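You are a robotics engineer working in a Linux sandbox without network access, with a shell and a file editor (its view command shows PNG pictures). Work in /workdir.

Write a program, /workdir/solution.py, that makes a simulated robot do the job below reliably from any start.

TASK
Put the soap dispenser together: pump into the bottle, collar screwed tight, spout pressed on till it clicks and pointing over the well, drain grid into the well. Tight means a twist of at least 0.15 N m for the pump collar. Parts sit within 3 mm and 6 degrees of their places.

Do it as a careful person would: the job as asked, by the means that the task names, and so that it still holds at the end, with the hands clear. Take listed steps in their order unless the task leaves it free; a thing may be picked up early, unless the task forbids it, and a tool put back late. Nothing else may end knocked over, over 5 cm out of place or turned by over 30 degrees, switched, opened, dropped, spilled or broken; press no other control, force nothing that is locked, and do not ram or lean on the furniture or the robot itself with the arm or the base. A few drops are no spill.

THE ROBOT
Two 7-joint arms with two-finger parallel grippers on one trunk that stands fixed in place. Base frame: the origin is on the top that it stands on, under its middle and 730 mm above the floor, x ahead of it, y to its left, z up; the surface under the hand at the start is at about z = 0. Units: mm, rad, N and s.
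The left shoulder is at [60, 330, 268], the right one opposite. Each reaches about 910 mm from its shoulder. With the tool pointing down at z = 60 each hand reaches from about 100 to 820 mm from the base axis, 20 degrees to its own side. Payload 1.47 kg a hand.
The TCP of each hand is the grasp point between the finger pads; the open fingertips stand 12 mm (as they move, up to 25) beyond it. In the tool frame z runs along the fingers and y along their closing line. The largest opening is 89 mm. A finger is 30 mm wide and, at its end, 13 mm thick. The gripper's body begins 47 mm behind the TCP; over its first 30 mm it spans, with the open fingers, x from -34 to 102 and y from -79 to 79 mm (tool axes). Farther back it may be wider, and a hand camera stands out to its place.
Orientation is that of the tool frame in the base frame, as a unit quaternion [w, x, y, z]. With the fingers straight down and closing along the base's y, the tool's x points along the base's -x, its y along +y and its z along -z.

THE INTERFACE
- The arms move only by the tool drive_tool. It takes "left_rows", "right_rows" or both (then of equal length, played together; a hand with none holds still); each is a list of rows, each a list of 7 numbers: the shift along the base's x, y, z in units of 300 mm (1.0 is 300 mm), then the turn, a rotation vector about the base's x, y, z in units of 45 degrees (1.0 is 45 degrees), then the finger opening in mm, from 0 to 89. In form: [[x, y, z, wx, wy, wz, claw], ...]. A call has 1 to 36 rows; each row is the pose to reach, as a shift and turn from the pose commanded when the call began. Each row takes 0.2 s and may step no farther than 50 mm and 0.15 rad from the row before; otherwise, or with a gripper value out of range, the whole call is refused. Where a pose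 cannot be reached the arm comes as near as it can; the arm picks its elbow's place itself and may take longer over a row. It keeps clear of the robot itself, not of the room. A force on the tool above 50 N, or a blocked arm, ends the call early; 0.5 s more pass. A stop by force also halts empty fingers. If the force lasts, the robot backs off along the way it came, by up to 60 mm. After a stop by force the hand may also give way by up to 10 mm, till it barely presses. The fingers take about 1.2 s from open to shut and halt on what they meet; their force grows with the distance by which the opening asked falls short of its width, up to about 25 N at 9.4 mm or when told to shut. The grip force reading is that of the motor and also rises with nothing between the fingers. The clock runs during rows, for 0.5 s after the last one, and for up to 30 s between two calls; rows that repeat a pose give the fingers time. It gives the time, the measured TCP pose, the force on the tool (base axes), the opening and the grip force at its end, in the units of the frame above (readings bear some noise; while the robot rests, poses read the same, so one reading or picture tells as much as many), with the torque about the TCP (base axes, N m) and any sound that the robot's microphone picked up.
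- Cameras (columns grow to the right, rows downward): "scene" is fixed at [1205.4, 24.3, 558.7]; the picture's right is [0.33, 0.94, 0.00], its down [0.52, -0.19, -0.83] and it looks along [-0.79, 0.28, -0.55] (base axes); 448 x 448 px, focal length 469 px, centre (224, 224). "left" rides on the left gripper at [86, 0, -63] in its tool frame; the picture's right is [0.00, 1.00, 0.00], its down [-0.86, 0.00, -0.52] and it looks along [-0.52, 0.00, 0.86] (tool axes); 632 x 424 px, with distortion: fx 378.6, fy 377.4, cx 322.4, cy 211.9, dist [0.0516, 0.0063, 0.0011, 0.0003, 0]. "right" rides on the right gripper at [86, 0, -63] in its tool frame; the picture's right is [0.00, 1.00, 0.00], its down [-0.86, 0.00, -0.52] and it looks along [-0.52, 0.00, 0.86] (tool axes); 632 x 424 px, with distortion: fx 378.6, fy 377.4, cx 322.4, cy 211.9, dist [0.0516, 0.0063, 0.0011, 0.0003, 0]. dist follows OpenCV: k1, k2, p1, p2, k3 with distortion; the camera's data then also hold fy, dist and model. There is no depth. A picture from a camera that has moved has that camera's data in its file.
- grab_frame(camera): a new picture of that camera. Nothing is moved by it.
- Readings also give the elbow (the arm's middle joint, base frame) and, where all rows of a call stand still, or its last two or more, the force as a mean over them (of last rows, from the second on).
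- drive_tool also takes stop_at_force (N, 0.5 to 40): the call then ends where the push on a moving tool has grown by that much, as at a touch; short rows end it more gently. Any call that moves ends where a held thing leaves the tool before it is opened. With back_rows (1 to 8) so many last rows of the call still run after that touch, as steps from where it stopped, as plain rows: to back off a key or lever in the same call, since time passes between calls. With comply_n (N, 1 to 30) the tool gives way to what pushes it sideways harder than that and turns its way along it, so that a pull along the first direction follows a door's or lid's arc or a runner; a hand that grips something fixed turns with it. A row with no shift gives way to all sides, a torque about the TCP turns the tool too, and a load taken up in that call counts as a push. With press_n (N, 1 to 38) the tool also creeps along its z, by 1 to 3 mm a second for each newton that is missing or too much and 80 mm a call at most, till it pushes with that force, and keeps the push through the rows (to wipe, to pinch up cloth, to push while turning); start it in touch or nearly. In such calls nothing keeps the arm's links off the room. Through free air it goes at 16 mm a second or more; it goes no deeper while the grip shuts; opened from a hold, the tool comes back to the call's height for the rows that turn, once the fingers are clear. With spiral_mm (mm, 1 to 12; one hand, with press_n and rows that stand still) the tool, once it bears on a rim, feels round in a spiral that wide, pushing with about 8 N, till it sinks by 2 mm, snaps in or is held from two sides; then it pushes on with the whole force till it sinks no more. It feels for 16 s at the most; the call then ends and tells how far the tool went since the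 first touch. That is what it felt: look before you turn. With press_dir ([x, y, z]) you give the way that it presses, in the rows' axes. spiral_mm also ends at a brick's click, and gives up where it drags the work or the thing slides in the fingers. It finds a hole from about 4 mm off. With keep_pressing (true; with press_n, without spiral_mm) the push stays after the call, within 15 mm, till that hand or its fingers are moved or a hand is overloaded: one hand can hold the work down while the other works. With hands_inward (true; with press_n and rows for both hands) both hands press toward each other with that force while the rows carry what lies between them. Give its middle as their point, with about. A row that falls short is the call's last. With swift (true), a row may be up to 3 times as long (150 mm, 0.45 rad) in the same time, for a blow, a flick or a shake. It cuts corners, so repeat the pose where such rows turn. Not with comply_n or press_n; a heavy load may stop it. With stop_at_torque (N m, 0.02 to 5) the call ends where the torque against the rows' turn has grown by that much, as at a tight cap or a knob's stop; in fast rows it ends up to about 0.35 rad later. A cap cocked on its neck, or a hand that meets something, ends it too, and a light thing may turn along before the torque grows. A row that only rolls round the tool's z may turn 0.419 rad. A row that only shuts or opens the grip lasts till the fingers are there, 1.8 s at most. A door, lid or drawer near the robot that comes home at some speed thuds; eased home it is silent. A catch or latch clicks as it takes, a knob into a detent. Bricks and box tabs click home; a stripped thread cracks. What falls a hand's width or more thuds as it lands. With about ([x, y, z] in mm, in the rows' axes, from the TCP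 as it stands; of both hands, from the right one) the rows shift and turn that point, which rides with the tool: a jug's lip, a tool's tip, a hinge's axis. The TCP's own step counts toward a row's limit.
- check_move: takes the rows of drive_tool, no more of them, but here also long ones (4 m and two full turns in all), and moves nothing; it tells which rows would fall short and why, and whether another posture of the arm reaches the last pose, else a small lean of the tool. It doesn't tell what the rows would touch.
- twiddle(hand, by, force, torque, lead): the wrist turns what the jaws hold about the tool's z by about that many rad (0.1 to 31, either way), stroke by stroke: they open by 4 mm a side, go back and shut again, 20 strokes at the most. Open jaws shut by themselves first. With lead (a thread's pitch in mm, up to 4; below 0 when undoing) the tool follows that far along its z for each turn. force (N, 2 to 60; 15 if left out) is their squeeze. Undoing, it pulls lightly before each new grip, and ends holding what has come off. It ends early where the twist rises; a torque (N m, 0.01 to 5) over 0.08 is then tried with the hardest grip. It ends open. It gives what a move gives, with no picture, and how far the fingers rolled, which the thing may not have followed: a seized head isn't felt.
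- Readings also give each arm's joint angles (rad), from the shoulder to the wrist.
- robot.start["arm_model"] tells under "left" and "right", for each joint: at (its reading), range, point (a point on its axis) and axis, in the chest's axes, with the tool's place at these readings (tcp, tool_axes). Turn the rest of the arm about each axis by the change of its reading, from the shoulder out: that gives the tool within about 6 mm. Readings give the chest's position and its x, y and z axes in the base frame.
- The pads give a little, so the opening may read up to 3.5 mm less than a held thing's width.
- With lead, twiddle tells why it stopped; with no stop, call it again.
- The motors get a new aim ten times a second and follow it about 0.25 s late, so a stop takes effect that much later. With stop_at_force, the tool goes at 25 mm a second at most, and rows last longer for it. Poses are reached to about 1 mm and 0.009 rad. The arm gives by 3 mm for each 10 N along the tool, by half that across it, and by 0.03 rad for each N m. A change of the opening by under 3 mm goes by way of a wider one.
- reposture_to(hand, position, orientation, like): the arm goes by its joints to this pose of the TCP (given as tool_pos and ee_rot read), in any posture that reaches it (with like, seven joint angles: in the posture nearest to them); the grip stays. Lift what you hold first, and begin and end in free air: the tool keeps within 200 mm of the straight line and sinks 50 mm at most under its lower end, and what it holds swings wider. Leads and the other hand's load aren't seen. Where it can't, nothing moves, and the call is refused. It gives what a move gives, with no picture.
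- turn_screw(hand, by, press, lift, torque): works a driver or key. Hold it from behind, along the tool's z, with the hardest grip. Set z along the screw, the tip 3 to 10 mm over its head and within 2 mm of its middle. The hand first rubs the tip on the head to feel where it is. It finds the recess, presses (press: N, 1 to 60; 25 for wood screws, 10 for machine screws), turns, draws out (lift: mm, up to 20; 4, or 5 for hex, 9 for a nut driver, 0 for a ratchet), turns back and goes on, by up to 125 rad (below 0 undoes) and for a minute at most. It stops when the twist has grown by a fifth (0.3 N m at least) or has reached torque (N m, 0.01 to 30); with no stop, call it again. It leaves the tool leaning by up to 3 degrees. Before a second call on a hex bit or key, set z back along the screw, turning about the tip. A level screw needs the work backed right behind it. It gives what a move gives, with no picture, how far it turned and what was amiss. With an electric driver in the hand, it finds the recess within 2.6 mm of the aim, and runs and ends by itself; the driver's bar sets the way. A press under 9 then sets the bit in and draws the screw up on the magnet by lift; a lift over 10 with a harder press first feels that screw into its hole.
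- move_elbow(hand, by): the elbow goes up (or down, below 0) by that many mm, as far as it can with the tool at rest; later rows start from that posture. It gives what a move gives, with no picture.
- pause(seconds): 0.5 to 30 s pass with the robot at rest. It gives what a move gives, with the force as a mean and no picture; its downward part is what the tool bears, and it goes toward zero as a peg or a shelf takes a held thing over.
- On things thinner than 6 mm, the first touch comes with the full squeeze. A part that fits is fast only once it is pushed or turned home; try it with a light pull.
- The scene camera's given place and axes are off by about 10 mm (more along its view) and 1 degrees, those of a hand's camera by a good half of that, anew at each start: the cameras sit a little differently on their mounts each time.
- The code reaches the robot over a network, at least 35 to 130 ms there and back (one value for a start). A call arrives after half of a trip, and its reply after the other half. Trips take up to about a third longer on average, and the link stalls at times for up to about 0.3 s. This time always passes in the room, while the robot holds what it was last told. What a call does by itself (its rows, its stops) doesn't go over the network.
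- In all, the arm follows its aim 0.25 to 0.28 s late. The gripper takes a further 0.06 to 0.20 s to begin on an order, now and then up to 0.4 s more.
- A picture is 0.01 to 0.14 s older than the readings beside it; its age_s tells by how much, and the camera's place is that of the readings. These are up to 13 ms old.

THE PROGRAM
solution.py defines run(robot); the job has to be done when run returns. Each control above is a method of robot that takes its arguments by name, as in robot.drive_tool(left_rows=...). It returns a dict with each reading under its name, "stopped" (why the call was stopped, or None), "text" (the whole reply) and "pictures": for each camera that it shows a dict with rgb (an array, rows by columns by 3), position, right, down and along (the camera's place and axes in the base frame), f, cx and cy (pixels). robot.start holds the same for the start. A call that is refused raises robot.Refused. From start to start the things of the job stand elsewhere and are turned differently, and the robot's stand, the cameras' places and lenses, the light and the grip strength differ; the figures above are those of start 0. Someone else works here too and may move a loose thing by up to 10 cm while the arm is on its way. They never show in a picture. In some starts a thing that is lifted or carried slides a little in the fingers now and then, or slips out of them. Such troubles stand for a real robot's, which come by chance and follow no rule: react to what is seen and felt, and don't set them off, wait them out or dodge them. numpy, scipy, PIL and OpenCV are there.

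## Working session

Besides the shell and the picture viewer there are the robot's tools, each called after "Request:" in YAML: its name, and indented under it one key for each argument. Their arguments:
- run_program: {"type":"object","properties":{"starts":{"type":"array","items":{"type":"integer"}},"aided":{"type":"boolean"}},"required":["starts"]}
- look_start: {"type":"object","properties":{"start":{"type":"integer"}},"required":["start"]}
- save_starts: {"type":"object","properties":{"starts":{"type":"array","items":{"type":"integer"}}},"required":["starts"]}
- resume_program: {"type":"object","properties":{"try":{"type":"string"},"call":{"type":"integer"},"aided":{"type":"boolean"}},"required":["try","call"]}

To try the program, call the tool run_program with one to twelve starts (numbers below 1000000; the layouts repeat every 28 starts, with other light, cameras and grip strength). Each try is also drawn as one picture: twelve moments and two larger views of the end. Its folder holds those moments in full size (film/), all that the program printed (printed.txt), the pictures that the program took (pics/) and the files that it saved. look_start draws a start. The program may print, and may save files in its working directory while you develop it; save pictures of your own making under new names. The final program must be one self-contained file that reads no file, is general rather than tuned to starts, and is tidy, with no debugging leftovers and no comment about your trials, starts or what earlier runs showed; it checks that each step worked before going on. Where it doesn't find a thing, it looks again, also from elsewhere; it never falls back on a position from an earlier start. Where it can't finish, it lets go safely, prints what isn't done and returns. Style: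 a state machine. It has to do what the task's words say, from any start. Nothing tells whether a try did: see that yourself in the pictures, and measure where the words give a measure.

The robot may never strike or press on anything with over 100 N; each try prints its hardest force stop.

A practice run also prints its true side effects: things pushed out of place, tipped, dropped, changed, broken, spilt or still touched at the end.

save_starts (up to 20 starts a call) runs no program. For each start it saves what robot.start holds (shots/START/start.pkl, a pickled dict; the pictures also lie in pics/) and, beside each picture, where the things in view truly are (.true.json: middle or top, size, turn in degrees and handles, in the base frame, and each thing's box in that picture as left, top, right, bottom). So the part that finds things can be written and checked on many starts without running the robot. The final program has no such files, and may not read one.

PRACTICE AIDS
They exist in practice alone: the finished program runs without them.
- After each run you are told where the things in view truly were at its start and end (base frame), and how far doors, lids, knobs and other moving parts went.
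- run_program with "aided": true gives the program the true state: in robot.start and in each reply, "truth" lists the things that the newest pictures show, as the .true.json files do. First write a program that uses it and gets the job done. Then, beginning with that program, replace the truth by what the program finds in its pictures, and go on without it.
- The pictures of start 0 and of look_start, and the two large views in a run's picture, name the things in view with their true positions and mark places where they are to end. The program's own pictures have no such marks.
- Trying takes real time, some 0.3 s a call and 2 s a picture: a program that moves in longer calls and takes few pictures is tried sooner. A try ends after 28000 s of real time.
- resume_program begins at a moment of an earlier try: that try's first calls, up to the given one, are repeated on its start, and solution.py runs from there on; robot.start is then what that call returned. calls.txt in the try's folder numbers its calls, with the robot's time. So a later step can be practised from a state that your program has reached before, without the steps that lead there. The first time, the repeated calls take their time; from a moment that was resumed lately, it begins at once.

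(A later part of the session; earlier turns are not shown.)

```bash
cd /workdir; ls; ls dev runs; cat dev/base.py; cat dev/meas.py
```

```text
dev
pics
runs
shots
solution.py
start0
dev:
a.png
b.png
b1.png
b2.png
b3.png
b4.png
base.py
disp.pkl
m0.png
m1.py
m12.png
m1b.py
m2.py
m24.png
m3.py
m4.py
m5.py
meas.py
mont.py
summary.py
t1.py
t2.py

runs:
003_start4
004_start4
005_start4
006_start4
007_start4
008_start4
009_start4
010_start4
011_start4
012_start4
import numpy as np, cv2, pickle
from scipy.spatial.transform import Rotation as Rot
np.set_printoptions(precision=2,suppress=True,linewidth=200)
def qrot(q): return Rot.from_quat([q[1],q[2],q[3],q[0]])
def rotq(R):
    q=R.as_quat(); return [float(q[3]),float(q[0]),float(q[1]),float(q[2])]
DOWN=Rot.from_quat([0,1,0,0])
def ori(yaw=0,lean=0):
    """yaw: direction of the camera side; lean>0: fingers point toward the camera side"""
    return Rot.from_euler('z',yaw+180,degrees=True)*Rot.from_euler('y',lean,degrees=True)*DOWN
class Arm:
    def __init__(s,robot,hand='left'):
        s.r=robot; s.h=hand; s.take(robot.start); s.gap=89.; s.n=0; s.truth={}
        s.upd(robot.start); s.sync()
    def sync(s): s.cp=s.p.copy(); s.cR=s.R
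    def upd(s,rep):
        for t in rep.get('truth',[]) or []:
            s.truth[t['name']]=t
    def take(s,rep):
        s.rep=rep; s.p=np.array(rep[s.h+'_tool_pos'],float); s.R=qrot(rep[s.h+'_ee_rot'])
    def rows(s,p,R,gap,step=40,astep=.12,hold=0):
        d=np.array(p,float)-s.cp; w=(R*s.cR.inv()).as_rotvec()
        n=max(1,int(np.ceil(max(np.linalg.norm(d)/step,np.linalg.norm(w)/astep))))
        rows=[[*map(float,d*k/n/300),*map(float,w*k/n/(np.pi/4)),float(gap)] for k in range(1,n+1)]
        return rows+[rows[-1]]*hold
    def show(s,tag,rep):
        extra=[l for l in rep['text'].split('\n') if not l.startswith(('left_','right_','chest','time','left joints'))]
        print(tag,'t',rep['time'],'p',s.p,'err',s.p-s.cp,'ang',round(np.degrees((s.cR*s.R.inv()).magnitude()),2),'F',rep[s.h+'_contact_force'],'T',rep[s.h+'_ft_torque'],'gap',rep[s.h+'_finger_gap'],rep[s.h+'_gripper_force'],'J',np.array(rep[s.h+'_joint angles']),rep['stopped'] or '',extra or '')
    def go(s,p=None,R=None,gap=None,step=40,astep=.12,hold=0,tag='go',**kw):
        p=s.cp if p is None else np.array(p,float); R=s.cR if R is None else R
        if gap is not None: s.gap=gap
        rep=s.r.drive_tool(**{s.h+'_rows':s.rows(p,R,s.gap,step,astep,hold)},**kw)
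        s.take(rep); s.upd(rep); s.cp=p; s.cR=R
        s.show(tag,rep)
        if rep['stopped'] or 'press_n' in kw: s.sync()
        return rep
    def repo(s,p,R,like=None):
        kw={'like':like} if like is not None else {}
        rep=s.r.reposture_to(hand=s.h,position=[float(x) for x in p],orientation=rotq(R),**kw)
        s.take(rep); s.cp=np.array(p,float); s.cR=R; s.show('repo',rep)
    def call(s,name,**kw):
        rep=getattr(s.r,name)(**kw); s.take(rep); s.upd(rep); s.show(name,rep); return rep
    def shot(s,name,cam=None):
        rep=s.r.grab_frame(camera=cam or s.h); s.upd(rep)
        d=dict(rep['pictures'][cam or s.h]); d['rep']={k:v for k,v in s.rep.items() if k!='pictures'}; d['truth']=rep.get('truth')
        pickle.dump(d,open(name+'.pkl','wb'))
        return rep
    def view(s,target,yaw,lean,dist,off=0):
        R=ori(yaw,lean); cam=np.array([86,0,-63.]); al=np.array([-.516,0,.856]); dn=np.array([-.856,0,-.516])
        return np.array(target,float)-R.apply(cam+al*dist+dn*off),R
"""Offline measuring of part dimensions by edge fits with free dimensions."""
import numpy as np, cv2, pickle
from scipy.spatial import ConvexHull
from scipy.spatial.transform import Rotation as Rot
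from scipy.optimize import least_squares
from scipy.ndimage import map_coordinates, gaussian_filter
np.set_printoptions(precision=2,suppress=True,linewidth=200)
def qrot(q): return Rot.from_quat([q[1],q[2],q[3],q[0]])
class View:
    def __init__(s,f,usetool=False):
        p=pickle.load(open(f,'rb')); p=list(p['pictures'].values())[0] if 'pictures' in p else p; s.p=p; s.rgb=p['rgb']; s.img=gaussian_filter(p['rgb'].astype(float),(.6,.6,0))
        s.R0=Rot.from_matrix(np.array([p['right'],p['down'],p['along']]).T).as_matrix(); s.t0=np.array(p['position'])
        if usetool:
            R=qrot(p['rep']['left_ee_rot']).as_matrix(); s.t0=p['rep']['left_tool_pos']+R@[86.2,0,-64.1]
            s.R0=R@Rot.from_matrix(np.array([[0,1,0],[-.856,0,-.517],[-.517,0,.856]]).T).as_matrix()
    def pose(s,c): return s.R0@Rot.from_rotvec(c[3:6]*1e-3).as_matrix(), s.t0+s.R0@c[:3]
    def proj(s,P,c):
        R,t=s.pose(c); q=(P-t)@R; x=q[:,0]/q[:,2]; y=q[:,1]/q[:,2]; p=s.p; k1,k2,p1,p2,k3=p.get('dist',np.zeros(5))
        r=x*x+y*y; g=1+k1*r+k2*r*r
        f=1+(c[6]*1e-3 if len(c)>6 else 0)
        return np.c_[f*p['f']*(x*g+2*p1*x*y+p2*(r+2*x*x))+p['cx'],f*p.get('fy',p['f'])*(y*g+p1*(r+2*y*y)+2*p2*x*y)+p['cy']]
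def ring(r,z,x=0,y=0,n=64):
    a=np.arange(n)*2*np.pi/n; return np.c_[x+r*np.cos(a),y+r*np.sin(a),np.full(n,z)]
def rrect(x0,x1,w,r,z):
    out=[]
    for k,(cx,cy) in enumerate([(x1-r,w-r),(x0+r,w-r),(x0+r,-w+r),(x1-r,-w+r)]):
        a=(k+np.linspace(0,1,6))*np.pi/2; out.append(np.c_[cx+r*np.cos(a),cy+r*np.sin(a),np.full(6,z)])
    return np.vstack(out)
def hidden(P,cam,solids,shrink=.35):
    h=np.zeros(len(P),bool)
    for V in solids:
        E=ConvexHull(V).equations; a=E[:,:3]@cam+E[:,3]+shrink; b=(P-cam)@E[:,:3].T
        with np.errstate(divide='ignore',invalid='ignore'): t=-a/b
        h|=np.where(b<0,t,0).max(1)<np.minimum(np.where(b>0,t,9).min(1),1)
    return h
def samples(v,c,model,outer_only,spacing=3):
    solids,lines=model[:2]; occ=model[2] if len(model)>2 else []
    allV=np.vstack(solids+lines); off=0; I=[]; uv=v.proj(allV,c); hulls=[]
    for k,V in enumerate(solids+lines):
        if k<len(solids):
            h=ConvexHull(uv[off:off+len(V)]).vertices+off; hulls.append(uv[h].astype(np.float32))
        else: h=np.arange(len(V))+off
        e=np.c_[h,np.roll(h,-1)]
        if len(h)==2: e=e[:1]
        L=np.linalg.norm(uv[e[:,0]]-uv[e[:,1]],axis=1); cum=np.r_[0,np.cumsum(L)]
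        sx=np.arange(spacing/2,cum[-1],spacing); j=np.searchsorted(cum,sx)-1
        I.append(np.c_[e[j],(sx-cum[j])/L[j],np.full(len(j),k)]); off+=len(V)
    I=np.vstack(I); i,j,w,k=I[:,0].astype(int),I[:,1].astype(int),I[:,2:3],I[:,3].astype(int)
    P=allV[i]*(1-w)+allV[j]*w; q=v.proj(P,c); t=uv[j]-uv[i]; t/=np.linalg.norm(t,axis=1)[:,None]; n=np.c_[t[:,1],-t[:,0]]
    ok=~hidden(P,v.pose(c)[1],solids+occ)&(q[:,0]>8)&(q[:,1]>8)&(q[:,0]<v.rgb.shape[1]-8)&(q[:,1]<v.rgb.shape[0]-8)
    if outer_only:
        for m in np.nonzero(ok&(k<len(solids)))[0]:
            for hk,h in enumerate(hulls):
                if hk!=k[m] and cv2.pointPolygonTest(h,tuple(map(float,q[m]+2*n[m])),False)>0: ok[m]=False
    dark=cv2.dilate((v.img.max(2)<70).astype(np.uint8)*(np.ptp(v.img,axis=2)<10)*(np.arange(v.rgb.shape[0])[:,None]>270).astype(np.uint8),np.ones((9,9)))
    ok[ok]&=dark[q[ok,1].astype(int),q[ok,0].astype(int)]==0
    return i[ok],j[ok],w[ok],q[ok],n[ok],k[ok]
def search(v,q,n,R):
    s=np.arange(-R-1,R+1.01,.5); t=np.c_[-n[:,1],n[:,0]]; prof=0
    for d in (-1,0,1):
        X=q[:,None]+s[None,:,None]*n[:,None]+d*t[:,None]
        prof=prof+np.stack([map_coordinates(v.img[...,ch],[X[...,1],X[...,0]],order=1,mode='nearest') for ch in range(3)],-1)/3
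    g=np.linalg.norm(prof[:,2:]-prof[:,:-2],axis=2); s=s[1:-1]
    pk=(g[:,1:-1]>=g[:,2:])&(g[:,1:-1]>g[:,:-2]); sc=np.where(pk,g[:,1:-1],0)*np.exp(-.5*(s[1:-1]/R)**2*2)
    b=sc.argmax(1)+1; r=np.arange(len(q)); a0,a1,a2=g[r,b-1],g[r,b],g[r,b+1]
    return s[b]+.25*(a0-a2)/np.minimum(a0-2*a1+a2,-1e-6), sc.max(1)>3
def fit(views,build,par,free,c,freec,Rs,outer_only=False):
    par=dict(par); c=np.array(c,float)
    for R in Rs:
        obs=[]
        for v in views:
            i,j,w,q,n,k=samples(v,c,build(par),outer_only); d,ok=search(v,q,n,R)
            obs.append((v,i[ok],j[ok],w[ok],(q+d[:,None]*n)[ok],n[ok]))
        def un(x):
            cc=c.copy(); cc[freec]=x[len(free):]; return {**par,**dict(zip(free,x))},cc
        def res(x,split=False):
            p,cc=un(x); m=build(p); V=np.vstack(m[0]+m[1])
            r=[((v.proj(V[i]*(1-w)+V[j]*w,cc)-q)*n).sum(1) for v,i,j,w,q,n in obs]
            return r if split else np.concatenate(r+[(x-x0)*.1])
        x0=np.r_[[par[k] for k in free],c[freec]]
        sol=least_squares(res,x0,loss='cauchy',f_scale=max(.4,R/6),max_nfev=12,diff_step=None); par,c=un(sol.x)
    print('median |res| per view',np.array([np.median(np.abs(r)) for r in res(sol.x,True)]))
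    print({k:round(float(v),2) for k,v in par.items()},'cam',c)
    return par,c
def draw(views,build,par,c,out,outer_only=False,Z=2,cols=2,size=(900,640)):
    ims=[]
    for v in views:
        i,j,w,q,n,k=samples(v,c,build(par),outer_only); lo=q.min(0)-10; hi=q.max(0)+10; Z=min(size[0]/(hi-lo)[0],size[1]/(hi-lo)[1])
        im=cv2.warpAffine(v.rgb,np.array([[Z,0,-lo[0]*Z],[0,Z,-lo[1]*Z]]),size,flags=cv2.INTER_CUBIC)
        for p in q: cv2.circle(im,tuple(np.round((p-lo)*Z).astype(int).tolist()),1,(255,0,0),-1)
        ims.append(im)
    while len(ims)%cols: ims.append(ims[0]*0)
    cv2.imwrite(out,np.vstack([np.hstack(ims[k:k+cols]) for k in range(0,len(ims),cols)])[:,:,::-1])
def place(p,Vs):
    R=Rot.from_euler('z',p['yaw'],degrees=True).as_matrix(); return [V@R.T+[p['x'],p['y'],p.get('z',0)] for V in Vs]
```

```bash
cd /workdir; cat dev/m3.py; cat dev/m4.py; cat dev/m5.py; cat dev/mont.py; cat shots/4/pics/000_scene.true.json
```

```text
import sys; sys.path.insert(0,'dev')
from meas import *
def rr2(x0,x1,w,r0,r1,z):
    return np.vstack([rrect(x0,x1,w,r1,z)[:6],rrect(x0,x1,w,r0,z)[6:18],rrect(x0,x1,w,r1,z)[18:]])
def disp(p):
    bx=p['bx']
    plate=np.vstack([rr2(p['p0'],p['p1'],p['pw'],p['pr0'],p['pr1'],z) for z in (p['pz0'],p['pz']-1.5)]+[rr2(p['p0']+1.5,p['p1']-1.5,p['pw']-1.5,p['pr0']-1.5,p['pr1']-1.5,p['pz'])])
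    body=np.vstack([ring(p['br'],8,bx),ring(p['br'],p['bz']-2,bx),ring(p['br']-1.2,p['bz']+.5,bx),ring(13,p['sz'],bx)])
    neck=np.vstack([ring(p['nr'],90,bx),ring(p['nr'],104.5,bx)])
    well=np.vstack([rrect(p['w0'],p['w1'],p['ww'],p['wr'],z) for z in (8,p['wz']-2)]+[rrect(p['w0']+.6,p['w1']-.6,p['ww']-.6,p['wr']-.6,p['wz']-.6),rrect(p['w0']+2,p['w1']-2,p['ww']-2,p['wr']-2,p['wz'])])
    return place(p,[plate,body,neck,well]),place(p,[ring(p['hr'],p['hz'],bx)])
if __name__=='__main__':
    par=dict(x=605.1,y=329.3,yaw=75.6,bx=-58,p0=-103,p1=103,pw=45,pr0=20,pr1=11,pz=8,pz0=2,br=38.6,bz=80.8,sz=92,nr=13,hr=9.45,hz=105,w0=-21,w1=97.2,ww=40.1,wr=8,wz=39)
    views=[View(f'runs/005_start4/{n}.pkl') for n in ['o0']+['d%d'%k for k in range(11)]]+[View(f'runs/004_start4/{n}.pkl') for n in ['over','neck0','neck1','well0','well1']]+[View('runs/006_start4/pump_over.pkl')]
    c=np.array([-2.73,-3.39,3.49,-8.86,-11.66,4.65,0])
    p,c=fit(views,disp,par,['x','y','yaw','p0','p1','pw','pr0','pr1','pz0','br','bz','hr','w0','w1','ww','wr','wz'],c,list(range(6)),[4,3,2,2,2],True)
    pickle.dump((p,c),open('dev/disp.pkl','wb'))
    draw([views[k] for k in (5,13,14,15)],disp,p,c,'dev/a.png')
    fit(views,disp,p,['x','y','yaw','p0','p1','pw','pr0','pr1','pz0','br','bz','hr','hz','w0','w1','ww','wr','wz'],c,[0,1,3,4,5],[2,2],True)
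import sys; sys.path.insert(0,'dev')
from meas import *
import meas
pd,c=pickle.load(open('dev/disp.pkl','rb'))
V=lambda r,*ns:[View(f'runs/{r}_start4/{n}.pkl') for n in ns]
def cyl(r,z0,z1,n=32): return np.vstack([ring(r,z0,n=n),ring(r,z1,n=n)])
def box(x0,x1,y0,y1,z0,z1): return np.array([[x,y,z] for x in(x0,x1) for y in(y0,y1) for z in(z0,z1)],float)
def rod(a,b,r,n=16):
    a,b=np.array(a,float),np.array(b,float); d=(b-a)/np.linalg.norm(b-a); e=np.array([0,1.,0]); f=np.cross(d,e); t=np.arange(n)*2*np.pi/n
    o=r*(np.cos(t)[:,None]*e+np.sin(t)[:,None]*f); return np.vstack([a+o,b+o])
def holder(p): return place(p,[box(-p['a'],p['a'],-p['a'],p['a'],0,p['h'])]),[]
def pump(p):
    return place(p,[cyl(p['fr'],96,p['fz']),cyl(p['r1'],p['fz'],p['z1']),cyl(p['r2'],p['z1'],p['z2']),np.vstack([cyl(p['r3'],p['z2'],p['z3']-1),ring(p['r3']-1,p['z3'])])]),[]
def collar(p): return place(p,[np.vstack([cyl(p['r'],p['z0'],p['z1']),ring(p['rt'],p['h'])])]),place(p,[ring(p['hr'],p['h'])])
def spout(p): return place(p,[np.vstack([cyl(p['r'],0,p['z1']),ring(p['rt'],24)]),rod([11,0,p['nz']],[p['kx'],0,p['kz']],p['nr']),rod([p['kx'],0,p['kz']],[p['tx'],0,p['tz']],p['nr'])]),[]
def grid(p):
    S=[box(-p['l'],p['l'],s*p['w']-p['rw']*(s>0),s*p['w']+p['rw']*(s<0),0,p['h']) for s in(-1,1)]
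    S+=[box(k*p['pitch']-p['bw'],k*p['pitch']+p['bw'],-p['w']+p['rw'],p['w']-p['rw'],p['b0'],p['bh']) for k in range(-4,5)]
    S+=[box(-p['tt'],p['tt'],-p['tw'],p['tw'],p['bh'],p['th'])]
    return place(p,S),[]
out=[]
vs=V('005','p0','p1','p2','p3')+V('004','pump0','pump1')+V('006','pump_over')
p,_=fit(vs,holder,dict(x=636,y=108,yaw=77,a=30,h=96),['x','y','yaw','a','h'],c,[],[4,2,2])
p,_=fit(vs,pump,dict(x=p['x'],y=p['y'],yaw=0,fr=13,fz=98,r1=7,z1=115,r2=5.7,z2=129,r3=4.2,z3=139),['x','y','fr','fz','r1','z1','r2','z2','r3','z3'],c,[],[4,2,2,2])
draw(vs[3:4]+vs[5:6],pump,p,c,'dev/b1.png',size=(460,460))
vs=V('005','p0')+V('004','pump0','pump1')+V('006','pump_over','pump_pre')+V('007','c_over')
p,_=fit(vs,collar,dict(x=649,y=13,yaw=0,r=17.8,z0=0,z1=15,rt=17,h=17,hr=7.7),['x','y','r','z0','z1','rt','h','hr'],c,[],[4,2,2,2])
draw(vs[4:6],collar,p,c,'dev/b2.png',size=(460,460))
vs=V('008','s0','s1','s2','s_over','s_pre')+V('004','pump0','spout0','neck0')+V('006','pump_pre')+V('007','c_over')
p,_=fit(vs,spout,dict(x=739.3,y=177.9,yaw=101,r=13,z1=22,rt=11.3,nz=18,kx=47,kz=18,tx=56,tz=11,nr=3.6),['x','y','yaw','r','z1','rt','nz','kx','kz','tx','tz','nr'],c,[],[5,3,2,2,2])
draw([vs[k] for k in (0,4,6,9)],spout,p,c,'dev/b3.png',size=(460,460),cols=4)
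vs=V('005','g0','g1','g2')+V('004','grid0','well1')+V('008','g_over')+V('012','g_over')
p,_=fit(vs,grid,dict(x=750,y=424,yaw=95,l=51,w=32,rw=6,h=10,pitch=12,bw=2.7,b0=5,bh=10,tt=2.5,tw=11,th=34),['x','y','yaw','l','w','rw','h','pitch','bw','b0','bh','tt','tw','th'],c,[],[3,2,2,2])
draw([vs[k] for k in (0,2,3,6)],grid,p,c,'dev/b4.png',size=(460,460),cols=4)
r=lambda k:cv2.imread(f'dev/b{k}.png')
cv2.imwrite('dev/b.png',np.vstack([np.hstack([r(1),r(2)]),r(3),r(4)]))
import sys; sys.path.insert(0,'dev')
from meas import *
from m3 import disp
pd,c=pickle.load(open('dev/disp.pkl','rb'))
V=lambda r,*ns:[View(f'runs/{r}_start4/{n}.pkl') for n in ns]
def cyl(r,z0,z1,n=32): return np.vstack([ring(r,z0,n=n),ring(r,z1,n=n)])
def box(x0,x1,y0,y1,z0,z1): return np.array([[x,y,z] for x in(x0,x1) for y in(y0,y1) for z in(z0,z1)],float)
def sub(p,k): return {a[len(k):]:b for a,b in p.items() if a.startswith(k)}
def allm(p):
    S,L=disp(sub(p,'d_'))
    h=sub(p,'h_'); S+=place(h,[box(-h['a'],h['a'],-h['a'],h['a'],0,h['h'])])
    q=sub(p,'c_'); S+=place(q,[np.vstack([cyl(q['r'],q['z0'],q['z1']),ring(q['rt'],q['h'])])]); L+=place(q,[ring(q['hr'],q['h'])])
    g=sub(p,'g_')
    for k in range(-4,4):
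        a,b=k*g['pitch']+g['bw'],(k+1)*g['pitch']-g['bw']; w=g['w']-g['rw']
        L+=place(g,[np.array([[a,-w,g['h']],[b,-w,g['h']],[b,w,g['h']],[a,w,g['h']]])])
    return S,L,place(h,[cyl(8,96,139)])
par={**{'d_'+k:v for k,v in pd.items()},**dict(h_x=635.8,h_y=108,h_yaw=77,h_a=30,h_h=96,c_x=649.3,c_y=12.9,c_yaw=0,c_r=18,c_z0=.5,c_z1=13,c_rt=16.5,c_h=17,c_hr=7.5,g_x=749.6,g_y=424.5,g_yaw=94.8,g_pitch=12.06,g_bw=2.7,g_w=32,g_rw=6.5,g_h=11.3)}
vs=V('005','o0',*['d%d'%k for k in range(11)],'p0','p1','p2','p3','g0','g1','g2')+V('006','pump_over','pump_pre')+V('007','c_over')
free=['d_'+k for k in ['x','y','yaw','p0','p1','pw','pr0','pr1','pz0','br','bz','hr','hz','w0','w1','ww','wr','wz']]+['h_x','h_y','h_yaw','h_a','c_x','c_y','c_r','c_rt','c_hr','c_h','g_x','g_y','g_yaw','g_h','g_bw','g_rw','g_pitch']
p,c=fit(vs,allm,par,free,c,list(range(6)),[3,2,2,2],True)
pickle.dump((p,c),open('dev/all.pkl','wb'))
p2,c2=fit(vs,allm,p,free,c,list(range(7)),[2,2],True)
import io,contextlib
for v in vs:
    with contextlib.redirect_stdout(io.StringIO()) as f: _,cc=fit([v],allm,p,[],c,[3,4,5],[3,2,2],True)
    print(cc-c, f.getvalue().split('\n')[0][-8:],np.array(v.p['rep']['left_joint angles']))
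import sys,pickle,numpy as np
from PIL import Image,ImageDraw
def load(f):
    if f.endswith('.pkl'):
        d=pickle.load(open(f,'rb')); d=d.get('pictures',d)
        if 'rgb' not in d: d=list(d.values())[0]
        return Image.fromarray(d['rgb'])
    return Image.open(f).convert('RGB')
out,cols=sys.argv[1],int(sys.argv[2]); fs=sys.argv[3:]
ims=[load(f) for f in fs]; W=max(i.width for i in ims);H=max(i.height for i in ims)
M=Image.new('RGB',(W*cols,H*((len(ims)+cols-1)//cols)))
for k,(i,f) in enumerate(zip(ims,fs)):
    M.paste(i,(W*(k%cols),H*(k//cols))); ImageDraw.Draw(M).text((W*(k%cols)+3,H*(k//cols)+3),'/'.join(f.split('/')[-3:]),fill=(255,255,0))
M.save(out)
{"time_s": 0.0, "things": [{"name": "soap dispenser", "centre": [605.0, 329.0, 53.0], "size": [206.0, 90.0, 105.0], "yaw": 76.0, "tilt": 0, "foot_top_z": [0.0, 105.0], "box": [219, 225, 348, 343]}, {"name": "soap pump", "centre": [636.0, 108.0, 73.0], "size": [26.0, 26.0, 133.0], "yaw": 77.0, "tilt": 0, "foot_top_z": [6.0, 139.0], "box": [138, 201, 155, 228]}, {"name": "drain grid", "centre": [750.0, 424.0, 17.0], "size": [102.0, 64.0, 34.0], "yaw": 95.0, "tilt": 0, "foot_top_z": [0.0, 34.0], "box": [267, 358, 349, 425]}, {"name": "pump collar", "centre": [649.0, 13.0, 9.0], "size": [36.0, 36.0, 17.0], "yaw": 62.0, "tilt": 0, "foot_top_z": [0.0, 17.0], "box": [89, 234, 111, 255]}, {"name": "pump spout", "centre": [735.0, 200.0, 12.0], "size": [71.0, 26.0, 24.0], "yaw": 101.0, "tilt": 0, "foot_top_z": [0.0, 24.0], "box": [149, 307, 194, 329]}, {"name": "tea towel", "centre": [452.0, -20.0, 3.0], "corners": [[335.0, 142.0, 1.0], [334.0, -185.0, 1.0], [562.0, -184.0, 2.0], [566.0, 147.0, 1.0]], "top_z": 16.0, "box": [39, 115, 241, 239]}, {"name": "egg", "centre": [418.0, 317.0, 26.0], "size": [43.0, 43.0, 57.0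], "yaw": 77.0, "tilt": 94, "foot_top_z": [-4.0, 56.0], "box": [299, 191, 324, 217]}, {"name": "pump holder", "centre": [636.0, 108.0, 48.0], "size": [60.0, 60.0, 96.0], "yaw": 77.0, "tilt": 0, "foot_top_z": [0.0, 96.0], "box": [119, 203, 177, 279]}, {"name": "egg", "centre": [418.0, 267.0, 26.0], "size": [43.0, 43.0, 57.0], "yaw": 77.0, "tilt": 94, "foot_top_z": [-4.0, 56.0], "box": [273, 183, 298, 209]}, {"name": "side plate", "centre": [420.0, 300.0, 10.0], "size": [200.0, 197.0, 20.0], "yaw": 90.0, "tilt": 0, "foot_top_z": [0.0, 20.0], "box": [248, 166, 358, 246]}, {"name": "measuring jug", "centre": [200.0, -20.0, 73.0], "size": [173.0, 120.0, 145.0], "yaw": -120.0, "tilt": 0, "foot_top_z": [0.0, 145.0], "handles": [[160.0, -90.0, 80.0]], "box": [172, 33, 230, 120]}, {"name": "mug", "centre": [170.0, 220.0, 48.0], "size": [116.0, 78.0, 95.0], "yaw": -130.0, "tilt": 0, "foot_top_z": [0.0, 95.0], "handles": [[135.0, 179.0, 56.0]], "box": [291, 79, 334, 138]}, {"name": "spray bottle", "centre": [470.0, -360.0, 135.0], "size": [111.0, 58.0, 270.0], "yaw": -150.0, "tilt": 0, "foot_top_z": [0.0, 270.0], "box": [0, 80, 14, 144]}]}
```

```bash
cd /workdir; python dev/mont.py dev/a.png 3 runs/005_start4/o0.pkl runs/005_start4/d0.pkl runs/005_start4/d3.pkl runs/005_start4/d6.pkl runs/005_start4/p0.pkl runs/005_start4/g0.pkl runs/006_start4/pump_pre.pkl runs/006_start4/pump_lift2.pkl runs/006_start4/pump_neck2.pkl; python dev/mont.py dev/b.png 3 runs/007_start4/c_pre.pkl runs/007_start4/c_lift.pkl runs/007_start4/c_neck.pkl runs/008_start4/s_pre.pkl runs/008_start4/s_lift.pkl runs/008_start4/s_neck.pkl runs/012_start4/g_pre.pkl runs/012_start4/g_lift.pkl runs/012_start4/g_done.pkl; ls runs/012_start4 runs/008_start4 runs/007_start4 runs/006_start4
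```

```text
runs/006_start4:
calls.txt
film
film.png
pics
printed.txt
pump_done.pkl
pump_grip.pkl
pump_in.pkl
pump_lift1.pkl
pump_lift2.pkl
pump_lift2s.pkl
pump_neck.pkl
pump_neck2.pkl
pump_over.pkl
pump_pre.pkl
pump_side.pkl
solution.py

runs/007_start4:
c_done.pkl
c_grip.pkl
c_lift.pkl
c_neck.pkl
c_on.pkl
c_over.pkl
c_pre.pkl
c_tw0.pkl
c_tw1.pkl
c_tw2.pkl
c_tw3.pkl
calls.txt
film
film.png
pics
printed.txt
solution.py
tmp.pkl

runs/008_start4:
calls.txt
film
film.png
g_grip.pkl
g_lift.pkl
g_over.pkl
g_pre.pkl
g_well.pkl
pics
printed.txt
s0.pkl
s1.pkl
s2.pkl
s_done.pkl
s_grip.pkl
s_lift.pkl
s_neck.pkl
s_on.pkl
s_over.pkl
s_pre.pkl
s_pressed.pkl
solution.py
tmp.pkl

runs/012_start4:
calls.txt
film
film.png
g_done.pkl
g_grip.pkl
g_in.pkl
g_ins.pkl
g_lift.pkl
g_over.pkl
g_pre.pkl
g_well.pkl
g_well2.pkl
gx.pkl
gx2.pkl
gy2.pkl
gy25.pkl
gy50.pkl
gy89.pkl
pics
printed.txt
solution.py
tmp.pkl
```

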